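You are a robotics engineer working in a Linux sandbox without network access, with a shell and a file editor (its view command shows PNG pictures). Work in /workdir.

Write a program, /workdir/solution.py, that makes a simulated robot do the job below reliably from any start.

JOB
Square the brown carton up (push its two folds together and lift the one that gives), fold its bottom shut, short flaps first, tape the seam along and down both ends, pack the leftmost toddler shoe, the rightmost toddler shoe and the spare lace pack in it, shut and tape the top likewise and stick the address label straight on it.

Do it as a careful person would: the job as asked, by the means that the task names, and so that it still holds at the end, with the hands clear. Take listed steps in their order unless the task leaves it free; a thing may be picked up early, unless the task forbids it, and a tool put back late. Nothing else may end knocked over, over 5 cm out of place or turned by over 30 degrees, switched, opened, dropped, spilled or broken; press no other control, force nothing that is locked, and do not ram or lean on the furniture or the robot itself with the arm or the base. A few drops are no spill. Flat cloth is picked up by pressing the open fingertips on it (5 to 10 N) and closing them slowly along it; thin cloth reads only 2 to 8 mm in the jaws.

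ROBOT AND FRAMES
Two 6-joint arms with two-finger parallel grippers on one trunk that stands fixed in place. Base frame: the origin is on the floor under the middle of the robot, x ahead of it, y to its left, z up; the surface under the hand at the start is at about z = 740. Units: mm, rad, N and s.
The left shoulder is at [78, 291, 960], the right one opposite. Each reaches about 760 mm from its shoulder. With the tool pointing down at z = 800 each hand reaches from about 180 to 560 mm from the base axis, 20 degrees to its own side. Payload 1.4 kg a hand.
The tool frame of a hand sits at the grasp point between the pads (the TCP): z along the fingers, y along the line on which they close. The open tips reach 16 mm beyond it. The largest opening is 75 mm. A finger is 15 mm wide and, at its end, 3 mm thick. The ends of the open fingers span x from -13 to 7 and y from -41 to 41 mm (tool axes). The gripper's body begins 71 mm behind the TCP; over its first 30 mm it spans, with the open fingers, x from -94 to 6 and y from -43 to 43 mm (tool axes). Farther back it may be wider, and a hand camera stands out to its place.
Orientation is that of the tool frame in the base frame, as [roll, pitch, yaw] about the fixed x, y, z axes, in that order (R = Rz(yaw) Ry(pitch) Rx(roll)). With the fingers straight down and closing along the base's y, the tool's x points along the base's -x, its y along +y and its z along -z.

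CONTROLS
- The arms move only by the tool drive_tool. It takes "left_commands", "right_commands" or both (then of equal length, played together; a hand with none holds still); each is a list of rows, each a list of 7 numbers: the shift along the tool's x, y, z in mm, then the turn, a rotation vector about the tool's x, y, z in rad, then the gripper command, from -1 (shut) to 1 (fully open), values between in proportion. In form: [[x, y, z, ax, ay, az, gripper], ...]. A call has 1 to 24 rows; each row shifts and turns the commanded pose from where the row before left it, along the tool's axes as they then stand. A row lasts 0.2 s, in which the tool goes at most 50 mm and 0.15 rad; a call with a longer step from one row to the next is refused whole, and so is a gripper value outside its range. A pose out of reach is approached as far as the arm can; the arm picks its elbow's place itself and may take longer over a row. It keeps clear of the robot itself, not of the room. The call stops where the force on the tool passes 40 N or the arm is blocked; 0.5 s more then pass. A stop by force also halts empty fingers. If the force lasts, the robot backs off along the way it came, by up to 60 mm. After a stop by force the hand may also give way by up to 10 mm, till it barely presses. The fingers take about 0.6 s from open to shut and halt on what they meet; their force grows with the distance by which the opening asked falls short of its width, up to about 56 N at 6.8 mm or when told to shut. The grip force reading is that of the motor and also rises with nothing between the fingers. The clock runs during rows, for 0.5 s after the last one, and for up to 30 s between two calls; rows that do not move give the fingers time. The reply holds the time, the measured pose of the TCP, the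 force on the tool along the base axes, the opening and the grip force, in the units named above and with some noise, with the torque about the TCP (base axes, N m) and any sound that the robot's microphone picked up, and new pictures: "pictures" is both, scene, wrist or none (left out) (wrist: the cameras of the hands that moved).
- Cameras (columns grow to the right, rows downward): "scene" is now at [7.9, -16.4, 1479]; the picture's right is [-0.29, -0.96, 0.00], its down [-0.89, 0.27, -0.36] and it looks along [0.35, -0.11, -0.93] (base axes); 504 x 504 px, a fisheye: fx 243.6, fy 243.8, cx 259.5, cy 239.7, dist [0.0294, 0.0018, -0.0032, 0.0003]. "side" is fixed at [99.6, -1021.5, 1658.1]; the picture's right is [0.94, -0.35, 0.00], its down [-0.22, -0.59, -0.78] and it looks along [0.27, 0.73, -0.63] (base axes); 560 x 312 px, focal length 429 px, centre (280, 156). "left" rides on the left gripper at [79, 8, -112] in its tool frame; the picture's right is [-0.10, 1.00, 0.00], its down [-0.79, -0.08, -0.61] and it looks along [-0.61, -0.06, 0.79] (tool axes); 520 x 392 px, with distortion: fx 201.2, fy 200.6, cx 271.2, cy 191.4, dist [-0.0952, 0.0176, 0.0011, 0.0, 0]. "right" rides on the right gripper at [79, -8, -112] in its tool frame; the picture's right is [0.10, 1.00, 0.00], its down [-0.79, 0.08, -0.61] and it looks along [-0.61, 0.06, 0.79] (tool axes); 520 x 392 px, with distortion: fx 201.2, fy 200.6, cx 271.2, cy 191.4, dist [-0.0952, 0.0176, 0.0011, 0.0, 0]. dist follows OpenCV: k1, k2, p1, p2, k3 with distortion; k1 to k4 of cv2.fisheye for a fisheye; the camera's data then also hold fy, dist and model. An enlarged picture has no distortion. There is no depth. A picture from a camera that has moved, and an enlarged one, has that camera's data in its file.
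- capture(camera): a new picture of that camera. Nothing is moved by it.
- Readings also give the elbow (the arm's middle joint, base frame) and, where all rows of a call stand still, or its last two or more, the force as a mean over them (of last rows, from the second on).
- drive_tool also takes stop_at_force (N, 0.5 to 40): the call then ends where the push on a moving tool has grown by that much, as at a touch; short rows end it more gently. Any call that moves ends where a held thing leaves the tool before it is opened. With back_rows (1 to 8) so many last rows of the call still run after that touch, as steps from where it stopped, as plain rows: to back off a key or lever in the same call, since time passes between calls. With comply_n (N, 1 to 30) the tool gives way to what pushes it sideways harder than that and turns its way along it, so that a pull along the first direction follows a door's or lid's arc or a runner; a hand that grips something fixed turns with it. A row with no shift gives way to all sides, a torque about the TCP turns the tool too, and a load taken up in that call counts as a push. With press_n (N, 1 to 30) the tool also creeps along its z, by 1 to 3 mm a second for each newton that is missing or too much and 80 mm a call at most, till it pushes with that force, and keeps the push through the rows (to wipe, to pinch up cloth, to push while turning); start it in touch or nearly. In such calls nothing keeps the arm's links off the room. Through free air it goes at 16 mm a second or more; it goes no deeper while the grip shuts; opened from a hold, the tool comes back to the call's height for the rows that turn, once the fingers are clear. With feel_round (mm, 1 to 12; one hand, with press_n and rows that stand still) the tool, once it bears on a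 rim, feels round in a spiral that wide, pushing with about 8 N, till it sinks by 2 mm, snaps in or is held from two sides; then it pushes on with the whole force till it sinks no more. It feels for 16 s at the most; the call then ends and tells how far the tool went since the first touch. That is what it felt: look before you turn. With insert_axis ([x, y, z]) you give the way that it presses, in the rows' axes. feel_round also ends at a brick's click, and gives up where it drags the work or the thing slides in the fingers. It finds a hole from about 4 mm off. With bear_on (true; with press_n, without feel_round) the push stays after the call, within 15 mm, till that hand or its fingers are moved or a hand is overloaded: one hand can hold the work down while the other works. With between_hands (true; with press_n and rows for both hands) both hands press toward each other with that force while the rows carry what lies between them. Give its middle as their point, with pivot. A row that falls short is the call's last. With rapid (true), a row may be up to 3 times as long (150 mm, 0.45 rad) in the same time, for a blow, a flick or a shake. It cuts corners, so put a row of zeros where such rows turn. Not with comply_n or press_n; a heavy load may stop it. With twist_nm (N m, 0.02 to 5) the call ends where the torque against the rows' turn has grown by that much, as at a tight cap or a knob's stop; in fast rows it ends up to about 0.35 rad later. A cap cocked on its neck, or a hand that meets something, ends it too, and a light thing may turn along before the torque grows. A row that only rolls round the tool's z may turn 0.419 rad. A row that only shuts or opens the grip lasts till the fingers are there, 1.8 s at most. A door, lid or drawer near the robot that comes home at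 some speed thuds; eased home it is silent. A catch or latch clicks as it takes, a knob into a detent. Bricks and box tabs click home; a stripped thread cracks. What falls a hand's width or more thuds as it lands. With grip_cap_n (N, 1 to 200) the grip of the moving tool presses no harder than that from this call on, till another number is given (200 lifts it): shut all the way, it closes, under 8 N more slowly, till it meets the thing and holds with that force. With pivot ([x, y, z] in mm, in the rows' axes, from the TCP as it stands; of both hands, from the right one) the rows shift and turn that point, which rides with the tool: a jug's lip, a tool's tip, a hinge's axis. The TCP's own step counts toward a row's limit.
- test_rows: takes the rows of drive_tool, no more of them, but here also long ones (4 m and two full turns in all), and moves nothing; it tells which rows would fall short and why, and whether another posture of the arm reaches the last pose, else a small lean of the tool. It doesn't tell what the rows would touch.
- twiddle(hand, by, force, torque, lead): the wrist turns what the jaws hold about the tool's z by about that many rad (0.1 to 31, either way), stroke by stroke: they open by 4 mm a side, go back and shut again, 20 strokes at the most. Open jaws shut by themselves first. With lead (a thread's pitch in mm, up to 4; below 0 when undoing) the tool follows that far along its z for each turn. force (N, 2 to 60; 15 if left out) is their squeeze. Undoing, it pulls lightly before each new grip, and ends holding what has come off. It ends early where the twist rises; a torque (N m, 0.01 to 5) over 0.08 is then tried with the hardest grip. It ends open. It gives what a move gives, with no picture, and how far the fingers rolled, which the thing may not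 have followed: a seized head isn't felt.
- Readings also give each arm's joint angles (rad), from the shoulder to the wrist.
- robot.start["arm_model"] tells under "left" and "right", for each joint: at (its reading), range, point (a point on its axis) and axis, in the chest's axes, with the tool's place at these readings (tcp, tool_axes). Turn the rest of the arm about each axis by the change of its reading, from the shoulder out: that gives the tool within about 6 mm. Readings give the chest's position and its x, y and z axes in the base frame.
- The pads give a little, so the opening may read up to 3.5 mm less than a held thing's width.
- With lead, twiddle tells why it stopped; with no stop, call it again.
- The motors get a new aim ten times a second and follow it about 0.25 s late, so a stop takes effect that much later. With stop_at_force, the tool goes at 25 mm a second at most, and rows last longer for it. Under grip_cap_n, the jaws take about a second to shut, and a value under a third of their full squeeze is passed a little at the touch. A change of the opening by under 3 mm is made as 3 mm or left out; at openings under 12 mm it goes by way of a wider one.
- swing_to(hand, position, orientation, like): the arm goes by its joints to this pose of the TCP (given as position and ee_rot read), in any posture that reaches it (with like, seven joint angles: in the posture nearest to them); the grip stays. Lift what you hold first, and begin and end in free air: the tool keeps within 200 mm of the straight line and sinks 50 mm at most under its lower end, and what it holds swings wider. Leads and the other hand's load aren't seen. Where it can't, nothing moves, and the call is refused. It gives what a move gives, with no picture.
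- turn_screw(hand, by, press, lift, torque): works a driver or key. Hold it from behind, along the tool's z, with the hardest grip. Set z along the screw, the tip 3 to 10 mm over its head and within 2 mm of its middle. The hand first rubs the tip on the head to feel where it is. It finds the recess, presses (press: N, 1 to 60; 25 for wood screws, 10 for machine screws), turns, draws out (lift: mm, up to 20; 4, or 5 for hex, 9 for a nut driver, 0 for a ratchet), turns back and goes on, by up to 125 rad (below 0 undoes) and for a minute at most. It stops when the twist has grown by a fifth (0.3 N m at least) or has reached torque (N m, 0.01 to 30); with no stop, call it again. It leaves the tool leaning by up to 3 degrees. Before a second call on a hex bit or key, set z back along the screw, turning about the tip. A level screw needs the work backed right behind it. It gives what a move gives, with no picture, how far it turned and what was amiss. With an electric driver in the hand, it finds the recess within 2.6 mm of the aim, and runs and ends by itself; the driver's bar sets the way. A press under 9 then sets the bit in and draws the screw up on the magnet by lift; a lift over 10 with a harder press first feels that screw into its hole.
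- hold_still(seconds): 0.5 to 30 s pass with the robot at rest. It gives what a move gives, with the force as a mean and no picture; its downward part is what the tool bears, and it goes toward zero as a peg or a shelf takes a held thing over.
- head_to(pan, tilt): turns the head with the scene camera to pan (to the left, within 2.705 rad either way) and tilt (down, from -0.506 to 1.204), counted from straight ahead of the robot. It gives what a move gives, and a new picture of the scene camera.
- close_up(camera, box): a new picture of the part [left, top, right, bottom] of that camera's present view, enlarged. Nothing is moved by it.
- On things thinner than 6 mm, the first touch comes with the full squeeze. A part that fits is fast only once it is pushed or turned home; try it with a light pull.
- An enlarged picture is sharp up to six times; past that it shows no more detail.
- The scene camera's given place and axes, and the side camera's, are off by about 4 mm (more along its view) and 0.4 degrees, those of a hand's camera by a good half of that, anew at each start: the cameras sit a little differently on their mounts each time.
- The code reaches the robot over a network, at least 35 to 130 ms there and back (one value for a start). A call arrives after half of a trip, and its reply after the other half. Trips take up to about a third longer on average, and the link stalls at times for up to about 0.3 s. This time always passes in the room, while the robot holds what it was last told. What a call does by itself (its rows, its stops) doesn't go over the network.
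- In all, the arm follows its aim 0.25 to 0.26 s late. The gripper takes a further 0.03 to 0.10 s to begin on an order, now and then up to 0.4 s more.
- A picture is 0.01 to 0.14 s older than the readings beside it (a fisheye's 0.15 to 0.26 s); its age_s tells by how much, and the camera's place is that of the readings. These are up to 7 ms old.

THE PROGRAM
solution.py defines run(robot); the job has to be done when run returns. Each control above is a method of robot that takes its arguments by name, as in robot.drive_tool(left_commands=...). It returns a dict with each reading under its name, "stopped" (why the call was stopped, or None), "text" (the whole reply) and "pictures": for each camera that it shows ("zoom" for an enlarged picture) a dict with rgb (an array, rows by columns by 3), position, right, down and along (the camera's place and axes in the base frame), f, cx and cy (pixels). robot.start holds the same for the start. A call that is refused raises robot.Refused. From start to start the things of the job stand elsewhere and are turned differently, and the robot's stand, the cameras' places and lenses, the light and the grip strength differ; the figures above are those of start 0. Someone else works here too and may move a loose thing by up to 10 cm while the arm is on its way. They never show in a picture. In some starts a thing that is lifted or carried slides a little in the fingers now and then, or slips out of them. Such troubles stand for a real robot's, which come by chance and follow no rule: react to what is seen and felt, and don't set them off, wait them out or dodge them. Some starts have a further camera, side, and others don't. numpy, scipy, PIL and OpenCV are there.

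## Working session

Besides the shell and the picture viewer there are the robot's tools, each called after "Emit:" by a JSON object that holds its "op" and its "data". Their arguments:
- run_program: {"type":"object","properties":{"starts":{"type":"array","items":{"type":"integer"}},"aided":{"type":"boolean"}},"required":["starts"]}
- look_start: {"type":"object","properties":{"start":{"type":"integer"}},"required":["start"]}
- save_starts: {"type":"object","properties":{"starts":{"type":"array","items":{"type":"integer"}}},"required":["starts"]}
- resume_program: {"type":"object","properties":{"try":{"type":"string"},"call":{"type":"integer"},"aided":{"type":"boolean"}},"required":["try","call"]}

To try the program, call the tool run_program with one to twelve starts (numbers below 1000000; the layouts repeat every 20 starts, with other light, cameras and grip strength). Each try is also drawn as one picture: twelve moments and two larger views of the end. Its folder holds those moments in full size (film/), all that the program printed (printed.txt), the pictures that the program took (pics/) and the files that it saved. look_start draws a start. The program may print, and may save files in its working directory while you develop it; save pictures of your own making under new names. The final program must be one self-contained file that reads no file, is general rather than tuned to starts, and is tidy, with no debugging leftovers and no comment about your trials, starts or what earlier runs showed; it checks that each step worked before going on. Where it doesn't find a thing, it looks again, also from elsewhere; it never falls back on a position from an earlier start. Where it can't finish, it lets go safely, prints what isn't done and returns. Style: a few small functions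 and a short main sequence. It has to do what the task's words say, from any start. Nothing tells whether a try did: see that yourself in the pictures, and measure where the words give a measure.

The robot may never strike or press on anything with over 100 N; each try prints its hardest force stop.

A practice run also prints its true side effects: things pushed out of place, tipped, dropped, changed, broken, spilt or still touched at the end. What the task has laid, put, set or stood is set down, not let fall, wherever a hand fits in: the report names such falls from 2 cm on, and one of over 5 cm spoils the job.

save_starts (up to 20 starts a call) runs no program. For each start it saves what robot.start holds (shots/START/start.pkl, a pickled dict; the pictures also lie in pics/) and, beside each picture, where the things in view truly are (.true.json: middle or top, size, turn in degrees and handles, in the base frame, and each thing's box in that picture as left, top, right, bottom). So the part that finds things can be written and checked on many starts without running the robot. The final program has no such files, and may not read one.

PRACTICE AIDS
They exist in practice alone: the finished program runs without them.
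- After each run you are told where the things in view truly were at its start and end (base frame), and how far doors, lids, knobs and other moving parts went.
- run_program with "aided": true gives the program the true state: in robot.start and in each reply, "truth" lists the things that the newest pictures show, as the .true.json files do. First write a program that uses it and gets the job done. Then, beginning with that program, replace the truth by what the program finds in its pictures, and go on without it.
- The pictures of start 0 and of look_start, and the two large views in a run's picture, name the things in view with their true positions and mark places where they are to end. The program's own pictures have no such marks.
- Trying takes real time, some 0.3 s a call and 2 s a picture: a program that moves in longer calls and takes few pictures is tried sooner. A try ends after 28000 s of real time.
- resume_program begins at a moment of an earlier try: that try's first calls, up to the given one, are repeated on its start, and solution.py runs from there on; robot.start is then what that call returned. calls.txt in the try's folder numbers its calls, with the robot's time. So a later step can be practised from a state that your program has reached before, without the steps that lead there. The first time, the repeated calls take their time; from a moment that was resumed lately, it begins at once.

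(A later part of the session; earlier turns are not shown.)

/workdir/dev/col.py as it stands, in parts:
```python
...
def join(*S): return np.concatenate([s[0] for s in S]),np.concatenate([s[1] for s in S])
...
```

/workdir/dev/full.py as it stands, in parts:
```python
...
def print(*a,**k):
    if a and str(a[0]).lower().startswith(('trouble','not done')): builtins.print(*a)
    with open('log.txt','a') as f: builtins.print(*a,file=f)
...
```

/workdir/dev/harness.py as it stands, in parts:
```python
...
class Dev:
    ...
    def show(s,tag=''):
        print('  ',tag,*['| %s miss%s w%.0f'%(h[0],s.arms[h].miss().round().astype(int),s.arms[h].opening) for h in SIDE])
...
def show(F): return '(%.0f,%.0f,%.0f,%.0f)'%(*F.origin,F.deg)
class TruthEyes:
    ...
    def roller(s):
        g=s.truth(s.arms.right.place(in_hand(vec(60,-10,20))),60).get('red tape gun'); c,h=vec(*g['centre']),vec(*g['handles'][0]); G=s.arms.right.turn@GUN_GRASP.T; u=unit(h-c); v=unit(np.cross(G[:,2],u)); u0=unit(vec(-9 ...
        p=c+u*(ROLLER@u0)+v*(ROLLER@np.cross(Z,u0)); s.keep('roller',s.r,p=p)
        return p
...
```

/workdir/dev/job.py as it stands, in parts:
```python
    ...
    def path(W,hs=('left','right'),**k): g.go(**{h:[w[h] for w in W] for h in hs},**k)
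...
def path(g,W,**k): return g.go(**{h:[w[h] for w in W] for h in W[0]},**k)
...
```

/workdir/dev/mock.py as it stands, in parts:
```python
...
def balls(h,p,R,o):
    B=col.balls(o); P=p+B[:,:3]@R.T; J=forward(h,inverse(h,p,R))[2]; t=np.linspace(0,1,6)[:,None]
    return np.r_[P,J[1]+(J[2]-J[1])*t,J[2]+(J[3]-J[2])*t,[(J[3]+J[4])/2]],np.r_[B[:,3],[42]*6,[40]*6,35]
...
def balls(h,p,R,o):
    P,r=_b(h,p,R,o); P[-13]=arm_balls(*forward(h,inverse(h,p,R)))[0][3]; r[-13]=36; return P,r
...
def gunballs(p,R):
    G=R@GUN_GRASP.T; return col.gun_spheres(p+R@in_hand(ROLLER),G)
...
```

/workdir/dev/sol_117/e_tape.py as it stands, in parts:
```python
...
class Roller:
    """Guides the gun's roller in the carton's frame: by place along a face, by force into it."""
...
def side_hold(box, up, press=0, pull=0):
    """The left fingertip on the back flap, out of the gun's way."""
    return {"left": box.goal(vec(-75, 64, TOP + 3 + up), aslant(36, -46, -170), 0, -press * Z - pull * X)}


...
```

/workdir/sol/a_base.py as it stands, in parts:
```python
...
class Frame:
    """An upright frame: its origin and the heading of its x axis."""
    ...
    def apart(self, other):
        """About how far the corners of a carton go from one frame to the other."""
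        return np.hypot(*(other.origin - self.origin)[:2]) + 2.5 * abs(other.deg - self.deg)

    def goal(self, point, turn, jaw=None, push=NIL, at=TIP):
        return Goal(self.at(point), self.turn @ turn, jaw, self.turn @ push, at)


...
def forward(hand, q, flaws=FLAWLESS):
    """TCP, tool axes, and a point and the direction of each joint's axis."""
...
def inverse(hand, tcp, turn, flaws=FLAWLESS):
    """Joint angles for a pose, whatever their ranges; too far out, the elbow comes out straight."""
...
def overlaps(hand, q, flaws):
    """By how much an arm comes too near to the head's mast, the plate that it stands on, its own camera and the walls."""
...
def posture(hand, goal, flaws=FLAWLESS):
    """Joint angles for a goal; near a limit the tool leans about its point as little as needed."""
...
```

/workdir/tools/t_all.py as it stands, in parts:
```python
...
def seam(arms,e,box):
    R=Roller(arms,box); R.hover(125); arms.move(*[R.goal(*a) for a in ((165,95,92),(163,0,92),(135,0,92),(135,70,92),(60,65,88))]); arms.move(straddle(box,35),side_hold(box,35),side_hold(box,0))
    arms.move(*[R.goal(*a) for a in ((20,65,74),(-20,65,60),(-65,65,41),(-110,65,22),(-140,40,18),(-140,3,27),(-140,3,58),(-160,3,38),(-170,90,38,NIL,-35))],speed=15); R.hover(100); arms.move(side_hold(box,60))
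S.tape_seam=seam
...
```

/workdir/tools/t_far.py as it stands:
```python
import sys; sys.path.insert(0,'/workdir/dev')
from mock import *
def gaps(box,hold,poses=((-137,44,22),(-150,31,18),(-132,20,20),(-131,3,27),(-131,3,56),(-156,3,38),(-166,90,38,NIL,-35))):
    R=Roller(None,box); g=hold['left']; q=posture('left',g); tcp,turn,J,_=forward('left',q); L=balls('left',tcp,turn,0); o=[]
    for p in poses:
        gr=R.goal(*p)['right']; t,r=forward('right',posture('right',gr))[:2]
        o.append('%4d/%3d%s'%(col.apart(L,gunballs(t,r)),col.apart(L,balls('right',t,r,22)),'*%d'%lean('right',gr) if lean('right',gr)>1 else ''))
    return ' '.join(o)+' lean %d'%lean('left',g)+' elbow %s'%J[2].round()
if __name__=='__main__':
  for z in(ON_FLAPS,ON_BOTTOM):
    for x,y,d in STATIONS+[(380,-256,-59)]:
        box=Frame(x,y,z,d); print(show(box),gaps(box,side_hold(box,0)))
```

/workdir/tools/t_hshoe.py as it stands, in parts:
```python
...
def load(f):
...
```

```bash
cd /workdir; sed -n '/TEST/,$p' runs/118_start369/log.txt | cut -c1-200 | head -50; for s in 302 362 365; do echo "=== $s"; grep -E "\| true|roller off|leant|Trouble" runs/118_start$s/log.txt | grep -v "165 95\|163 0 92" | cut -c3-125 | sed 's/  */ /g'; done
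```

```text
TEST 88 (406, -214, -52) 58
    label [(-274, 340, 67, 52, 0, [814.0, 816.0])]
    label [(-274, 340, 67, 52, 0, [814.0, 816.0])]
    label [(-274, 340, 67, 52, 0, [814.0, 816.0])]
    label [(-274, 340, 67, 52, 0, [814.0, 816.0])]
    label [(-273, 340, 67, 52, 0, [814.0, 816.0])]
ok
TEST 88 (406, -214, -52) 44
    label [(-274, 341, 67, 52, 0, [814.0, 816.0])]
    label [(-274, 340, 67, 52, 0, [814.0, 816.0])]
    label [(-274, 340, 67, 52, 0, [814.0, 816.0])]
    label [(-274, 340, 67, 52, 0, [814.0, 816.0])]
    label [(-273, 340, 67, 52, 0, [814.0, 816.0])]
ok
TEST 88 (430, -180, -48) 66
    label [(-274, 340, 67, 52, 0, [814.0, 816.0])]
    label [(-274, 340, 67, 52, 0, [814.0, 816.0])]
    label [(-274, 340, 67, 52, 0, [814.0, 816.0])]
    label [(-274, 340, 67, 52, 0, [814.0, 816.0])]
    label [(-273, 340, 67, 52, 0, [814.0, 816.0])]
ok
TEST 88 (395, -228, -54) 52
    label [(-274, 340, 67, 52, 0, [814.0, 816.0])]
    label [(-274, 340, 67, 52, 0, [814.0, 816.0])]
    label [(-274, 340, 67, 52, 0, [814.0, 816.0])]
    label [(-274, 341, 67, 52, 0, [814.0, 816.0])]
    label [(-273, 340, 67, 52, 0, [814.0, 816.0])]
ok
TEST 0 (406, -214, -52) 52
    label [(-274, 340, 67, 52, 0, [814.0, 816.0])]
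    label [(-274, 340, 67, 52, 0, [814.0, 816.0])]
    label [(-274, 340, 67, 52, 0, [814.0, 816.0])]
    label [(-274, 340, 67, 52, 0, [814.0, 816.0])]
   ! 169 right hand out of reach, approached as far as the arm can: row 1 (row 1: the arm would meet the robot's body; short by 10.0 mm and 0.0 rad)
   ! 170 right hand out of reach, approached as far as the arm can: row 1 (row 1: the arm would meet the robot's body; short by 10.0 mm and 0.0 rad)
   ! 171 right hand out of reach, approached as far as the arm can: row 1 (row 1: the arm would meet the robot's body; short by 14.0 mm and 0.105 rad)
   ! 172 right hand out of reach, approached as far as the arm can: row 1 (row 1: the arm would meet the robot's body; short by 15.0 mm and 0.105 rad)
   ! 173 right hand out of reach, approached as far as the arm can: row 1 (row 1: the arm would meet the robot's body; short by 24.0 mm and 0.017 rad)
   ! 174 right hand out of reach, approached as far as the arm can: row 1 (row 1: the arm would meet the robot's body; short by 14.0 mm and 0.105 rad)
   ! 175 right hand out of reach, approached as far as the arm can: row 1 (row 1: the arm would meet the robot's body; short by 16.0 mm and 0.105 rad)
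   ! 176 right hand out of reach, approached as far as the arm can: row 1 (row 1: the arm would meet the robot's body; short by 16.0 mm and 0.087 rad)
   ! 177 right hand out of reach, approached as far as the arm can: row 1 (row 1: the arm would meet the robot's body; short by 16.0 mm and 0.087 rad)
   ! 178 right hand out of reach, approached as far as the arm can: row 1 (row 1: the arm would meet the robot's body; short by 18.0 mm and 0.105 rad)
   ! 179 right hand out of reach, approached as far as the arm can: row 1 (row 1: the arm would meet the robot's body; short by 18.0 mm and 0.105 rad)
   ! 180 right hand out of reach, approached as far as the arm can: row 1 (row 1: the arm would meet the robot's body; short by 25.0 mm and 0.017 rad)
   ! 181 right hand out of reach, approached as far as the arm can: row 1 (row 1: the arm would meet the robot's body; short by 14.0 mm and 0.105 rad)
   ! 182 right hand out of reach, approached as far as the arm can: row 1 (row 1: the arm would meet the robot's body; short by 15.0 mm and 0.105 rad)
TROUBLE the hands don't come clear
=== 302
ouble: stopped in row 6 (left hand): the force on the tool passed its limit at 40 N (the readings are from after the stop);
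 165 20 92 > 168 0 22 F -0.1 0.6 -0.8 | true 165 8 23 yaw -3/0 pit 80/80 box 2 -2 -1
 roller off -3 err 1 m0.70
 60 64 88 > 59 0 64 F -0.6 1.2 -8.4 rip | true 55 2 65 yaw -3/-0 pit 77/77 box 2 -2 -1
 -90 64 30 > -88 0 64 F -1.4 -0.1 -7.7 rip | true -87 5 66 yaw -2/-0 pit 18/19 box 2 -4 -0
 -104 64 24 > -106 1 64 F -1.1 0.0 -5.8 rip | true -106 9 65 yaw -0/1 pit 13/14 box 2 -4 -0
 -111 64 22 > -110 0 65 F -1.7 -0.9 -5.2 | true -109 6 66 yaw -1/1 pit 9/11 box 2 -4 -0
 -118 65 22 > -122 1 63 F -0.9 -0.3 -5.7 | true -121 8 65 yaw 1/2 pit 10/12 box 2 -4 -0
 -125 63 22 > -140 3 41 F -1.9 -2.7 0.7 | true -141 9 39 yaw 1/2 pit 15/16 box 2 -4 -0
 ! 344 the left forearm leant on something, up to 8 N
 -150 36 18 > -148 -6 37 F 2.0 3.6 -0.8 | true -151 9 34 yaw -5/-8 pit 11/11 box 2 -1 -1
 ! 346 the left forearm leant on something, up to 8 N
 -151 28 18 > -153 0 30 F 3.5 5.0 -1.9 | true -153 23 27 yaw -2/-8 pit 12/13 box 2 -1 -1
 ! 348 the left forearm leant on something, up to 8 N
 -153 28 18 > -149 -3 37 F 5.5 5.0 -4.0 | true -150 28 31 yaw -1/-10 pit 11/11 box 2 -1 -1
 ! 350 the left forearm leant on something, up to 8 N
 -149 28 18 > -134 -4 34 F 4.4 2.2 -2.9 | true -136 31 30 yaw 1/-9 pit 7/6 box 2 -1 -0
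 -134 18 20 > -131 0 21 F 8.2 1.9 -3.4 | true -140 36 19 yaw 11/2 pit 12/12 box 2 -1 -0
 -131 9 23 > -130 2 11 F 7.2 -0.4 -3.1 | true -140 39 10 yaw 12/2 pit 12/12 box 2 -1 -0
 -130 2 27 > -129 3 9 F 7.9 -1.9 -4.4 | true -140 39 9 yaw 12/2 pit 14/13 box 2 -1 -0
 -129 2 35 > -131 0 0 F 8.0 -1.9 -3.4 | true -140 36 1 yaw 11/1 pit 24/24 box 2 -2 -0
 -131 2 41 > -131 -2 0 F 9.2 0.5 -4.1 | true -140 38 2 yaw 11/1 pit 30/30 box 2 -2 -1
 -131 2 47 > -130 0 3 F 8.4 1.5 -4.7 | true -141 38 2 yaw 10/1 pit 37/35 box 2 -3 -0
 -130 2 53 > -131 0 1 F 8.3 2.1 -4.9 snap | true -142 37 0 yaw 9/1 pit 42/41 box 2 -3 -0
ouble: no tape ran off at the carton's left end
 165 20 92 > 166 2 23 F 0.0 -0.1 -0.6 | true 163 9 26 yaw -3/1 pit 80/80 box 0 -3 -1
 roller off -5 err -2 m0.68
 60 64 88 > 58 0 65 F -0.4 1.1 -8.2 rip | true 54 2 66 yaw -3/-0 pit 77/77 box 0 -3 -1
 -90 67 30 > -89 0 67 F 0.0 1.6 -7.9 rip | true -88 2 65 yaw -3/-1 pit 18/19 box 0 -4 -0
 -104 67 24 > -106 1 68 F 0.6 1.9 -6.1 rip | true -106 7 65 yaw -2/-1 pit 12/13 box 0 -4 -0
 -111 68 22 > -111 0 68 F 0.2 1.3 -5.2 | true -110 5 65 yaw -2/-1 pit 9/10 box 0 -4 -0
 -118 68 22 > -120 1 67 F 0.8 1.6 -5.6 | true -120 5 64 yaw -2/-1 pit 10/11 box 0 -4 -0
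 -125 67 22 > -136 4 52 F 0.2 -0.0 -1.7 | true -138 8 47 yaw -1/-0 pit 13/14 box 0 -4 -0
 -146 39 18 > -149 0 40 F 0.9 1.1 -0.8 | true -148 5 36 yaw 4/5 pit 14/15 box 0 -4 -0
 -152 31 18 > -151 -1 32 F 1.4 2.2 -1.5 | true -151 2 28 yaw 6/6 pit 14/15 box 0 -4 -0
 -151 31 18 > -138 -5 34 F 2.0 2.6 -1.7 | true -141 -2 30 yaw 4/5 pit 12/12 box 0 -4 -0
 -138 31 18 > -134 -3 30 F 6.4 3.7 -1.6 rip | true -138 -1 29 yaw 2/3 pit 10/11 box 0 -4 -0
 -134 21 20 > -134 2 27 F 6.4 3.1 -2.9 | true -137 4 24 yaw 1/2 pit 10/10 box 0 -4 -0
 -134 12 23 > -134 2 14 F 5.9 1.9 -3.3 rip | true -138 4 13 yaw 1/2 pit 12/12 box 0 -4 -0
 -134 5 27 > -133 1 6 F 5.6 0.6 -3.3 | true -138 4 4 yaw 0/1 pit 15/15 box 0 -4 -0
 -133 5 35 > -134 -2 2 F 6.6 1.9 -2.9 | true -137 0 0 yaw -1/0 pit 24/24 box 0 -4 -0
 -134 5 41 > -133 0 4 F 5.9 1.9 -2.8 | true -139 0 2 yaw -1/1 pit 30/30 box 0 -4 -0
 -133 5 47 > -132 -1 4 F 6.6 3.6 -3.5 | true -139 -2 1 yaw -2/0 pit 36/36 box 0 -4 -0
 -132 5 53 > -133 0 7 F 6.4 4.8 -4.5 snap | true -139 0 3 yaw -2/0 pit 42/42 box 0 -4 -0
=== 362
ouble: the flat carton doesn't come free
ouble: the fingertips aren't at the folds
 165 20 92 > 168 0 22 F -0.2 1.3 -0.9 | true 167 9 25 yaw -2/-0 pit 81/81 box -2 -4 -0
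 roller off -5 err -1 m0.70
 60 64 88 > 59 0 64 F -0.7 1.8 -8.5 rip | true 56 0 65 yaw -3/-0 pit 77/77 box -2 -3 -0
 -90 65 30 > -87 -1 64 F -2.7 -1.5 -7.8 rip | true -83 2 66 yaw 1/2 pit 17/19 box -2 -4 -0
 -104 64 24 > -105 0 65 F -1.7 -0.4 -6.3 | true -104 4 65 yaw 2/3 pit 12/14 box -2 -4 -0
 -111 65 22 > -110 0 66 F -1.9 -0.6 -5.5 rip | true -109 4 65 yaw 1/1 pit 9/11 box -2 -4 -0
 -118 66 22 > -119 1 65 F -1.8 -0.9 -5.4 | true -121 8 63 yaw 2/2 pit 10/11 box -2 -4 -0
 -125 65 22 > -143 3 43 F -1.9 -2.3 0.2 | true -146 6 36 yaw 2/3 pit 17/17 box -2 -4 -0
 -153 36 18 > -153 0 35 F -0.0 0.0 0.4 | true -154 2 29 yaw 6/6 pit 15/16 box -2 -4 -0
 -156 28 18 > -155 0 29 F -0.3 -0.3 0.6 | true -155 2 23 yaw 7/8 pit 15/15 box -2 -4 -0
 -155 28 18 > -138 -6 33 F -0.4 -0.3 0.7 | true -140 -3 30 yaw 6/6 pit 11/12 box -2 -4 -0
 -138 28 18 > -132 -3 31 F 4.6 0.5 0.2 rip | true -137 -2 30 yaw 1/2 pit 10/11 box -2 -4 0
 -132 18 20 > -131 0 27 F 5.9 1.6 -2.5 | true -136 0 25 yaw -1/1 pit 10/10 box -2 -4 0
 -131 9 23 > -132 3 7 F 2.8 -1.4 -0.8 rip | true -136 2 5 yaw -1/1 pit 12/12 box -2 -4 0
 -132 2 27 > -127 -1 5 F 3.9 -2.0 -1.0 | true -138 1 2 yaw -4/-2 pit 15/14 box 2 -1 2
 -127 2 35 > -127 -1 3 F 5.1 -0.4 -1.7 | true -137 2 1 yaw -4/-2 pit 24/24 box 2 -1 2
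 -127 2 41 > -127 0 2 F 3.5 -2.0 -0.7 | true -138 3 -2 yaw -4/-2 pit 30/30 box 2 -1 2
 -127 2 47 > -126 -1 1 F 4.5 -1.3 -0.9 | true -137 0 -2 yaw -4/-2 pit 36/36 box 2 -1 2
 -126 2 53 > -126 0 2 F 4.3 -1.4 -0.6 snap | true -138 0 -2 yaw -4/-2 pit 42/42 box 2 -1 2
=== 365
 165 20 92 > 167 1 23 F -0.0 -0.5 -0.5 | true 164 10 23 yaw -3/0 pit 81/80 box 2 -5 -0
 roller off -1 err 1 m0.69
 60 64 88 > 60 0 64 F -0.6 -0.1 -8.3 rip | true 56 2 66 yaw -4/-0 pit 79/78 box 2 -4 -1
 -90 64 30 > -90 -1 63 F -1.8 -1.5 -8.4 rip | true -87 3 65 yaw 1/3 pit 20/20 box 2 -5 -0
 -104 63 24 > -104 -1 63 F -0.9 -0.5 -5.9 | true -101 2 65 yaw -0/1 pit 13/14 box 2 -5 -0
 -111 63 22 > -110 0 62 F -1.7 -1.2 -5.2 rip | true -109 6 64 yaw -1/1 pit 11/11 box 2 -5 -0
 -118 62 22 > -119 1 62 F -1.6 -1.5 -5.5 | true -117 5 64 yaw -0/2 pit 11/12 box 2 -5 -0
 -125 62 22 > -143 4 41 F 0.0 -1.0 -2.0 | true -144 6 39 yaw 1/3 pit 18/18 box 2 -5 -0
 -153 35 18 > -153 2 37 F -0.6 -1.0 -0.2 | true -155 7 38 yaw -8/-7 pit 10/10 box 2 -5 -0
 -156 27 18 > -155 0 27 F -0.7 -1.0 -0.2 | true -158 2 28 yaw -10/-8 pit 10/10 box 2 -5 -0
 -155 27 18 > -148 -4 33 F -0.4 -1.3 -0.6 | true -151 1 34 yaw -10/-9 pit 8/8 box 2 -5 -0
 -148 27 18 > -134 -10 36 F 2.5 -0.8 -1.0 rip | true -138 -7 37 yaw -10/-9 pit 10/10 box 2 -5 -0
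 -134 17 20 > -133 -1 18 F 4.5 -0.3 -1.3 rip | true -136 0 18 yaw -2/-1 pit 12/12 box 2 -5 -0
 -133 8 23 > -133 0 8 F 4.8 0.4 -1.6 rip | true -137 1 9 yaw -2/-0 pit 13/12 box 2 -5 -0
 -133 1 27 > -133 2 2 F 3.5 -0.8 -1.6 | true -137 6 1 yaw -1/-0 pit 18/17 box 2 -5 -0
 -133 1 35 > -133 2 2 F 2.9 -2.2 -1.2 | true -138 5 1 yaw -2/-0 pit 26/25 box 2 -5 -0
 -133 1 41 > -132 0 1 F 3.2 -3.1 -0.7 | true -138 2 0 yaw -3/-1 pit 32/31 box 2 -5 -0
 -132 1 47 > -131 0 2 F 3.7 -3.2 -0.9 | true -137 3 0 yaw -3/-1 pit 39/38 box 2 -5 -0
 -131 1 53 > -132 1 3 F 4.5 -2.3 -2.0 snap | true -140 2 2 yaw -3/-0 pit 44/43 box 2 -5 -0
```

```bash
cd /workdir && cp dev/sol_117/c_flat.py sol/c_flat.py && tools/e <<'E'
sub(A,"OWN = 88\nWALLS = [] ","WALLS = [] ")
sub(A,"OWN - np.linalg","88 - np.linalg")
E
cat > tools/t_far2.py <<'E'
from t_far import *
rng=np.random.default_rng(0)
for yaw in(0,3,5,7):
  print('yaw',yaw)
  for z in(ON_FLAPS,ON_BOTTOM):
    o=[]
    for x,y,d in STATIONS:
        Y_=[];G_=[];P_=[]
        for i in range(12):
            box=Frame(x+rng.normal()*7,y+rng.normal()*7,z,d+rng.normal()*1.5); fl=rng.normal(size=11)*vec(1,1,.7,2.5,2.5,2.5,5,5,5,1,1)
            R=Roller(None,box); t,r=forward('right',posture('right',R.goal(-154,30,18,yaw=yaw)['right'],fl),fl)[:2]; G=box.turn.T@r@GUN_GRASP.T
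            tl,rl=forward('left',posture('left',side_hold(box,0)['left']))[:2]
            Y_.append(np.degrees(np.arcsin(G[1,0]))); P_.append(-np.degrees(np.arcsin(G[2,0]))); G_.append(col.apart(balls('left',tl,rl,0),gunballs(t,r)))
        o.append('%d..%d p%d..%d g%d'%(min(Y_),max(Y_),min(P_),max(P_),min(G_)))
    print('  ',' | '.join(o))
E
cd tools; python3 t_far2.py; cd ..; for s in 302 362; do echo == $s; W=170 tools/l 118_start$s '== 2cal' '== 4stand' | head -30; done; ls runs/118_start362/*.pkl | xargs -n1 basename | head -50 | tr '\n' ' '
```

```text
lint done
yaw 0
   -8..3 p18..24 g18 | -4..11 p17..25 g26 | -10..8 p17..25 g17 | -5..0 p17..21 g28 | -8..5 p18..23 g4 | -9..-1 p18..21 g-5 | -8..0 p18..25 g16 | -7..2 p19..28 g-13
   -6..6 p18..24 g47 | -5..4 p18..25 g48 | -9..6 p18..25 g44 | -4..1 p18..23 g51 | -8..9 p18..26 g42 | -11..8 p19..25 g25 | -6..1 p21..26 g47 | -6..3 p20..31 g11
yaw 3
   -2..6 p18..22 g29 | 0..2 p17..20 g28 | -7..10 p17..25 g17 | -2..4 p17..22 g30 | -5..13 p19..24 g10 | -5..12 p19..25 g5 | -5..13 p17..25 g18 | -13..5 p23..32 g2
   -3..7 p18..25 g52 | -1..5 p18..27 g54 | -4..9 p20..25 g43 | -2..2 p18..24 g52 | -5..11 p20..25 g48 | -6..11 p18..25 g29 | -9..1 p19..29 g43 | -3..6 p23..30 g16
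yaw 5
   -2..10 p19..24 g26 | 2..6 p17..20 g41 | 0..8 p18..22 g31 | 3..7 p17..22 g43 | 8..13 p20..24 g63 | -2..12 p20..25 g8 | -4..16 p19..28 g19 | -3..5 p24..31 g25
   2..8 p19..25 g59 | -2..4 p18..22 g51 | 4..11 p21..24 g60 | 1..4 p18..26 g57 | 0..8 p21..27 g52 | 5..11 p21..26 g61 | -3..11 p19..25 g44 | -3..8 p23..28 g39
yaw 7
   6..11 p17..22 g66 | 4..10 p17..23 g42 | 6..11 p18..23 g54 | 0..8 p17..21 g34 | 0..13 p19..23 g18 | 7..15 p18..24 g56 | -1..16 p19..25 g18 | -1..6 p18..30 g27
   4..12 p19..25 g60 | 2..9 p19..23 g58 | -3..10 p19..26 g49 | 4..9 p18..25 g61 | 5..12 p19..25 g61 | 5..13 p21..25 g61 | -3..16 p20..25 g45 | 1..6 p21..29 g41
== 302
== 2calibrate: call 47 t63
 ! 103 stopped in row 6 left hand : the force on the tool passed its limit at 40 N the readings are from after the stop ; the commanded pose is now the mea
Trouble: stopped in row 6 left hand : the force on the tool passed its limit at 40 N the readings are from after the stop ; the commanded pose is now the measured one
# settle 4 -4 11 0 -1 1 
 span 16.5 -23.375284690372894
#fold l -218.0 82.0 110.9 b -127.0 164.0 69.1 -292 -2 206 19 4 145 -1.1 -0 0.8 -1.2 -0.1 -0.2 
#fold l -266.0 62.0 135.0 b -205.0 125.0 45.0 -292 -3 206 -57 -2 112 -1.1 0 0.8 -3.1 0.7 -9.6 
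 box 306 -208 829 -96 th88 
== 3square_up: call 146 t282
 box 365 -244 876 -59 th74 bb-9
== 4stand_up: call 160 t312
== 362
== 2calibrate: call 50 t69
Trouble: the flat carton doesn t come free
Trouble: the fingertips aren t at the folds
 span 16.5 -24.404069311899377
#fold l -214.0 82.0 111.4 b -123.0 164.0 68.6 -287 0 205 23 4 146 -2.8 -0.3 1.4 -1 0.2 -0.1 
#fold l -260.0 62.0 135.0 b -199.0 125.0 45.0 -287 0 205 -51 1 113 -2.8 -0.3 1.4 -3.2 0.6 -9.8 
 box 313 -213 829 -96 th88 
== 3square_up: call 213 t430
 box 370 -246 876 -59 th76 bb-8
== 4stand_up: call 227 t460
ck_0look_round.pkl ck_1calibrate.pkl ck_2calibrate.pkl ck_3square_up.pkl ck_4stand_up.pkl ck_5fold_left_flap.pkl ck_6fold_right_flap.pkl ck_7roll_flap.pkl ck_8roll_flap.pkl ck_9tape.pkl d_006_flatcarton.pkl d_007_shoe.pkl d_008_lacepack.pkl d_009_label.pkl d_010_tapegun.pkl d_012_tapegun.pkl d_013_tapegun.pkl d_016_flatcarton.pkl d_032_flatcarton.pkl d_033_flatcarton.pkl d_050_flatcarton.pkl d_051_flatcarton.pkl d_059_flatcarton.pkl d_067_flatcarton.pkl d_075_flatcarton.pkl d_083_flatcarton.pkl d_092_flatcarton.pkl d_100_flatcarton.pkl d_118_flatcarton.pkl d_128_flatcarton.pkl d_137_flatcarton.pkl d_146_flatcarton.pkl d_155_flatcarton.pkl d_164_flatcarton.pkl d_182_flatcarton.pkl d_192_flatcarton.pkl d_206_fold.pkl d_208_fold.pkl d_213_box.pkl d_214_box.pkl d_227_box.pkl d_228_box.pkl d_234_box.pkl d_242_box.pkl d_262_spy.pkl d_266_box.pkl d_281_spy.pkl d_284_box.pkl d_294_spy.pkl d_297_box.pkl xargs: basename: terminated by signal 13
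```

```bash
cd /workdir/tools && cat > t_far3.py <<'E'
from t_far import *
for x,y,d in STATIONS[:1]+STATIONS[4:]:
    box=Frame(x,y,ON_FLAPS,d); R=Roller(None,box); print(show(box))
    for p in((-120,65,22),(-140,41,22),(-146,33,18),(-154,30,18),(-136,30,18),(-133,10,23)):
        o=[]
        for yaw in(0,5):
            g=R.goal(*p,yaw=yaw)['right']; q0=inverse('right',g.point-g.turn@g.at,g.turn); q=posture('right',g); G=box.turn.T@forward('right',q)[1]@GUN_GRASP.T
            o.append('%s ov%s -> %s y%d p%d r%d'%((q0*100).round().astype(int)[[0,3,4,5]],overlaps('right',q0,FLAWLESS).round().astype(int)[:2],(q*100).round().astype(int)[3:],np.degrees(np.arcsin(G[1,0])),-np.degrees(np.arcsin(G[2,0])),np.degrees(np.arcsin(G[2,2]))))
        print('  ',p,' || '.join(o))
E
python3 t_far3.py
```

```text
(430,-180,876,-48)
   (-120, 65, 22) [ 147  -85  239 -115] ov[0 0] -> [ -85  239 -115] y0 p21 r0 || [ 148  -84  231 -116] ov[0 0] -> [ -84  231 -116] y4 p21 r0
   (-140, 41, 22) [ 153  -98  244 -115] ov[0 0] -> [ -98  244 -115] y0 p21 r0 || [ 154  -99  237 -115] ov[0 0] -> [ -99  237 -115] y4 p21 r0
   (-146, 33, 18) [ 156 -111  248 -122] ov[3 0] -> [-106  248 -120] y0 p18 r0 || [ 158 -113  241 -123] ov[2 0] -> [-110  240 -121] y5 p18 r0
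   (-154, 30, 18) [ 158 -112  250 -122] ov[8 0] -> [ -97  250 -115] y-2 p19 r2 || [ 160 -115  243 -123] ov[9 0] -> [-103  238 -116] y6 p20 r1
   (-136, 30, 18) [ 154 -114  246 -122] ov[0 0] -> [-114  246 -122] y0 p18 r0 || [ 155 -116  238 -123] ov[0 0] -> [-116  238 -123] y4 p18 r0
   (-133, 10, 23) [ 150 -114  242 -113] ov[0 0] -> [-114  242 -113] y0 p23 r0 || [ 151 -115  234 -114] ov[0 0] -> [-115  234 -114] y4 p23 r0
(390,-235,876,-55)
   (-120, 65, 22) [ 155  -82  259 -114] ov[0 0] -> [ -82  259 -114] y0 p21 r0 || [ 157  -80  253 -114] ov[0 0] -> [ -80  253 -114] y4 p22 r0
   (-140, 41, 22) [ 159  -96  263 -113] ov[6 0] -> [ -83  261 -106] y0 p23 r1 || [ 162  -96  257 -114] ov[2 0] -> [ -94  256 -112] y4 p22 r0
   (-146, 33, 18) [ 162 -110  266 -121] ov[17  0] -> [ -75  266 -102] y-5 p20 r4 || [ 165 -112  261 -121] ov[15  0] -> [-100  254 -114] y8 p21 r0
   (-154, 30, 18) [ 163 -111  268 -120] ov[23  0] -> [ -73  269 -100] y-7 p19 r4 || [ 167 -113  262 -121] ov[22  0] -> [-100  253 -113] y9 p22 r0
   (-136, 30, 18) [ 160 -113  264 -121] ov[9 0] -> [ -90  262 -108] y-1 p20 r2 || [ 163 -115  259 -121] ov[6 0] -> [-108  256 -118] y5 p19 r0
   (-133, 10, 23) [ 157 -112  261 -111] ov[0 0] -> [-112  261 -111] y0 p23 r0 || [ 160 -114  255 -112] ov[0 0] -> [-114  255 -112] y4 p22 r0
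(375,-255,876,-58)
   (-120, 65, 22) [ 156  -81  266 -113] ov[0 0] -> [ -81  266 -113] y0 p21 r0 || [ 160  -78  260 -113] ov[0 0] -> [ -78  260 -113] y4 p21 r0
   (-140, 41, 22) [ 160  -95  270 -112] ov[9 0] -> [ -75  267 -101] y0 p24 r1 || [ 164  -95  265 -113] ov[5 0] -> [ -89  263 -110] y5 p23 r0
   (-146, 33, 18) [ 163 -109  272 -120] ov[19  0] -> [-69 272 -98] y-6 p20 r4 || [ 167 -111  268 -120] ov[18  0] -> [ -98  261 -113] y8 p21 r0
   (-154, 30, 18) [ 164 -110  274 -119] ov[25  0] -> [-67 275 -96] y-7 p19 r4 || [ 168 -112  269 -120] ov[25  0] -> [ -99  260 -112] y10 p22 r0
   (-136, 30, 18) [ 161 -112  271 -120] ov[12  0] -> [ -81  268 -103] y-2 p21 r3 || [ 165 -114  266 -121] ov[9 0] -> [-104  262 -116] y6 p20 r0
   (-133, 10, 23) [ 159 -111  268 -110] ov[1 0] -> [-109  267 -109] y0 p23 r0 || [ 162 -112  263 -111] ov[0 0] -> [-112  263 -111] y4 p22 r0
(415,-150,876,-48)
   (-120, 65, 22) [ 153  -85  245 -115] ov[0 0] -> [ -85  245 -115] y0 p22 r0 || [ 155  -86  238 -115] ov[0 0] -> [ -86  238 -115] y4 p22 r0
   (-140, 41, 22) [ 158  -96  250 -114] ov[8 0] -> [ -85  250 -109] y-2 p22 r1 || [ 159  -98  242 -115] ov[12  0] -> [ -78  238 -104] y3 p25 r2
   (-146, 33, 18) [ 161 -108  253 -122] ov[15  0] -> [ -90  255 -113] y-3 p19 r2 || [ 163 -111  246 -122] ov[22  0] -> [ -77  249 -107] y-2 p20 r4
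   (-154, 30, 18) [ 162 -108  254 -122] ov[19  0] -> [ -88  256 -109] y-3 p22 r1 || [ 164 -112  248 -122] ov[28  0] -> [ -72  251 -104] y-3 p20 r5
   (-136, 30, 18) [ 159 -110  251 -122] ov[10  0] -> [ -97  253 -116] y-2 p18 r1 || [ 160 -113  244 -123] ov[15  0] -> [ -83  242 -107] y1 p22 r4
   (-133, 10, 23) [ 156 -110  248 -113] ov[2 0] -> [-106  248 -111] y0 p23 r0 || [ 157 -113  240 -113] ov[4 0] -> [-106  238 -109] y4 p24 r0
(425,-85,876,-44)
   (-120, 65, 22) [ 154  -84  238 -115] ov[0 0] -> [ -84  238 -115] y0 p21 r0 || [ 154  -86  230 -116] ov[0 0] -> [ -86  230 -116] y4 p22 r0
   (-140, 41, 22) [ 158  -93  243 -115] ov[5 0] -> [ -87  240 -110] y0 p23 r0 || [ 159  -96  235 -116] ov[7 0] -> [ -87  236 -112] y2 p22 r1
   (-146, 33, 18) [ 161 -103  246 -122] ov[15  0] -> [ -86  236 -109] y2 p23 r1 || [ 162 -107  238 -123] ov[14  0] -> [ -90  237 -111] y2 p23 r1
   (-154, 30, 18) [ 162 -103  247 -122] ov[21  0] -> [ -80  234 -104] y3 p25 r2 || [ 163 -107  240 -123] ov[17  0] -> [-100  240 -111] y3 p26 r-1
   (-136, 30, 18) [ 159 -105  244 -123] ov[8 0] -> [ -97  238 -115] y1 p21 r0 || [ 160 -109  236 -123] ov[10  0] -> [ -96  237 -116] y2 p19 r1
   (-133, 10, 23) [ 156 -106  241 -113] ov[0 0] -> [-106  241 -113] y0 p22 r0 || [ 157 -109  233 -114] ov[2 0] -> [-106  233 -112] y4 p23 r0
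```

```bash
cd /workdir && tools/e <<'E'
sub(T,"""    roller.go(roller.x - 10, top - 28, 18)
    roller.go(roller.x - 3, top - 36, 18)
""","""    clear = max(roller.x - 12, x - 24)
    for down in (28, 36):
        roller.go(clear, top - down, 18, yaw=6)       # turned so, the handle clears the left arm
""")
sub(T,"""    roller.go(roller.x, top - 36, 18, idle + 1.6)
    for down, pitch in ((36, 18), (46, 20), (55, 23), (62, 27)):
        roller.go(roller.x, top - down, pitch, idle + 5)
""","""    roller.go(roller.x, top - 36, 18, idle + 1.6, yaw=6)
    for down, pitch, yaw in ((36, 18, 4), (46, 20, 0), (55, 23, 0), (62, 27, 0)):
        roller.go(roller.x, top - down, pitch, idle + 5, yaw=yaw)
""")
E
sed -i 's/(-140,40,18),(-140,3,27)/(-140,40,22),(-149,30,18,NIL,0,6),(-138,30,18,NIL,0,4),(-135,3,27)/' tools/t_all.py
python3 - <<'E'
import sys,glob,pickle; sys.path.insert(0,'/workdir/dev')
from harness import *
for r in('118_start362','118_start302','118_start365'):
    print(r)
    for f in sorted(glob.glob('/workdir/runs/%s/d_*_flatcarton.pkl'%r))[4:]:
        d=pickle.load(open(f,'rb')); T=d['truth']
        print('  ',f[-18:-15],np.round(d['F'])[[0,1,3]],[(t['name'][:9],t['centre'],t['yaw']) for t in T if t['name'] in('carton leaflet','label feeder') or t['name']=='toddler shoe' and t['centre'][0]<500])
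E
```

```text
lint done
118_start362
   050 [ 220. -244. -142.] [('toddler s', [455.0, -77.0, 771.0], -146.0), ('carton le', [482.0, -583.0, 873.0], -143.0)]
   051 [ 220. -246. -143.] [('toddler s', [455.0, -77.0, 771.0], -146.0), ('carton le', [482.0, -583.0, 873.0], -143.0)]
   059 [ 263. -273. -117.] [('toddler s', [455.0, -77.0, 771.0], -146.0), ('carton le', [482.0, -583.0, 873.0], -143.0)]
   067 [ 278. -292. -102.] [('toddler s', [455.0, -75.0, 771.0], -144.0), ('carton le', [482.0, -583.0, 873.0], -143.0)]
   075 [ 303. -304.  -94.] [('toddler s', [456.0, -71.0, 771.0], -139.0), ('carton le', [485.0, -585.0, 873.0], -143.0)]
   083 [ 306. -304.  -93.] [('toddler s', [457.0, -70.0, 771.0], -138.0), ('carton le', [486.0, -586.0, 873.0], -143.0)]
   092 [ 307. -304.  -92.] [('toddler s', [457.0, -70.0, 771.0], -138.0), ('carton le', [487.0, -587.0, 873.0], -143.0)]
   100 [ 309. -305.  -92.] [('toddler s', [457.0, -69.0, 771.0], -138.0), ('carton le', [488.0, -587.0, 873.0], -143.0)]
   118 [ 309. -305.  -92.] [('toddler s', [457.0, -69.0, 771.0], -137.0), ('carton le', [488.0, -587.0, 873.0], -143.0)]
   128 [ 309. -305.  -92.] [('toddler s', [457.0, -69.0, 771.0], -137.0), ('carton le', [488.0, -588.0, 873.0], -143.0)]
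   137 [ 309. -305.  -92.] [('toddler s', [457.0, -69.0, 771.0], -137.0), ('carton le', [488.0, -588.0, 873.0], -143.0)]
   146 [ 310. -305.  -92.] [('toddler s', [457.0, -69.0, 771.0], -137.0), ('carton le', [489.0, -588.0, 873.0], -143.0)]
   155 [ 310. -305.  -91.] [('toddler s', [457.0, -69.0, 771.0], -137.0), ('carton le', [489.0, -588.0, 873.0], -143.0)]
   164 [ 311. -304.  -91.] [('toddler s', [457.0, -68.0, 771.0], -137.0), ('carton le', [489.0, -588.0, 873.0], -143.0)]
   182 [ 302. -217.  -95.] [('toddler s', [484.0, -55.0, 780.0], -143.0), ('carton le', [489.0, -588.0, 873.0], -143.0)]
   192 [ 319. -313.  -88.] [('toddler s', [484.0, -55.0, 780.0], -143.0), ('carton le', [492.0, -601.0, 873.0], -146.0)]
118_start302
   047 [ 218. -245. -143.] [('toddler s', [455.0, -77.0, 771.0], -146.0), ('carton le', [482.0, -583.0, 873.0], -143.0)]
   048 [ 218. -245. -143.] [('toddler s', [455.0, -77.0, 771.0], -146.0), ('carton le', [482.0, -583.0, 873.0], -143.0)]
   056 [ 264. -275. -116.] [('toddler s', [455.0, -77.0, 771.0], -146.0), ('carton le', [482.0, -583.0, 873.0], -143.0)]
   064 [ 299. -304.  -93.] [('toddler s', [455.0, -69.0, 771.0], -140.0), ('carton le', [485.0, -585.0, 873.0], -143.0)]
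   072 [ 303. -304.  -92.] [('toddler s', [455.0, -69.0, 771.0], -139.0), ('carton le', [487.0, -586.0, 873.0], -143.0)]
   082 [ 305. -305.  -91.] [('toddler s', [456.0, -68.0, 771.0], -138.0), ('carton le', [488.0, -588.0, 873.0], -143.0)]
   090 [ 308. -305.  -91.] [('toddler s', [456.0, -67.0, 771.0], -137.0), ('carton le', [489.0, -588.0, 873.0], -143.0)]
   098 [ 308. -305.  -91.] [('toddler s', [456.0, -67.0, 771.0], -137.0), ('carton le', [489.0, -588.0, 873.0], -143.0)]
   116 [ 306. -306.  -90.] [('toddler s', [453.0, -64.0, 771.0], -143.0), ('carton le', [489.0, -588.0, 873.0], -143.0)]
   124 [ 309. -305.  -90.] [('toddler s', [454.0, -63.0, 771.0], -141.0), ('carton le', [490.0, -589.0, 873.0], -143.0)]
118_start365
   050 [ 244. -279. -140.] [('toddler s', [471.0, -98.0, 771.0], -142.0), ('carton le', [527.0, -602.0, 873.0], -139.0)]
   051 [ 243. -279. -140.] [('toddler s', [471.0, -98.0, 771.0], -142.0), ('carton le', [527.0, -602.0, 873.0], -139.0)]
   059 [ 276. -302. -115.] [('toddler s', [471.0, -98.0, 771.0], -142.0), ('carton le', [527.0, -602.0, 873.0], -139.0)]
   068 [ 313. -334.  -86.] [('toddler s', [471.0, -98.0, 771.0], -142.0), ('carton le', [527.0, -602.0, 873.0], -139.0)]
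   077 [ 315. -331.  -92.] [('toddler s', [472.0, -98.0, 771.0], -141.0), ('carton le', [527.0, -602.0, 873.0], -139.0)]
```

```bash
cd /workdir; ls; ls sol tools dev | head -150; wc -l sol/*.py
```

```text
dev
looks
pics
runs
shots
sol
solution.py
start0
tools
v
dev:
__pycache__
built_112.py
built_116.py
built_117.py
cal8.pkl
cal_088_start3.pkl
cal_088_start43.pkl
calplan.py
calplan2.py
calplan3.py
calplan4.py
calq.pkl
cam.py
col.py
d0.py
exp043.py
exp067.py
exp072.py
exp106.py
fitcol.py
full.py
gun.py
harness.py
job.py
kin.py
mock.py
peek.py
plan2.py
plan3.py
plan4.py
plan5.py
plan_flaps.py
plan_tape.py
rig.py
sol_114
sol_117
stub.py
styles.py
views4.pkl

sol:
a_base.py
b_see.py
c_flat.py
d_box.py
e_tape.py
f_pack.py
g_label.py
h_run.py

tools:
__pycache__
build.py
dry.py
dv.py
e
ed.py
handerr.py
l
layouts.py
lint.py
maps.py
mont.py
packs.py
pn.py
pv.py
t_369.py
t_all.py
t_box.py
t_cal.py
t_cal10.py
t_cal2.py
t_cal3.py
t_cal4.py
t_cal5.py
t_cal6.py
t_cal7.py
t_cal8.py
t_cal9.py
t_carton.py
t_corner.py
t_far.py
t_far2.py
t_far3.py
t_flat.py
t_gun.py
t_held.py
t_hshoe.py
t_inbox.py
t_lab.py
t_label.py
t_lean.py
t_map.py
t_over.py
t_pack.py
t_pinch.py
t_plan.py
t_roller.py
t_see.py
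t_short.py
t_spot.py
t_tape.py
t_wall.py
t_wshoe.py
t_wshoe2.py
t_wshoe3.py
tb.py
  383 sol/a_base.py
  475 sol/b_see.py
  207 sol/c_flat.py
  317 sol/d_box.py
  218 sol/e_tape.py
  103 sol/f_pack.py
  114 sol/g_label.py
   69 sol/h_run.py
 1886 total
```

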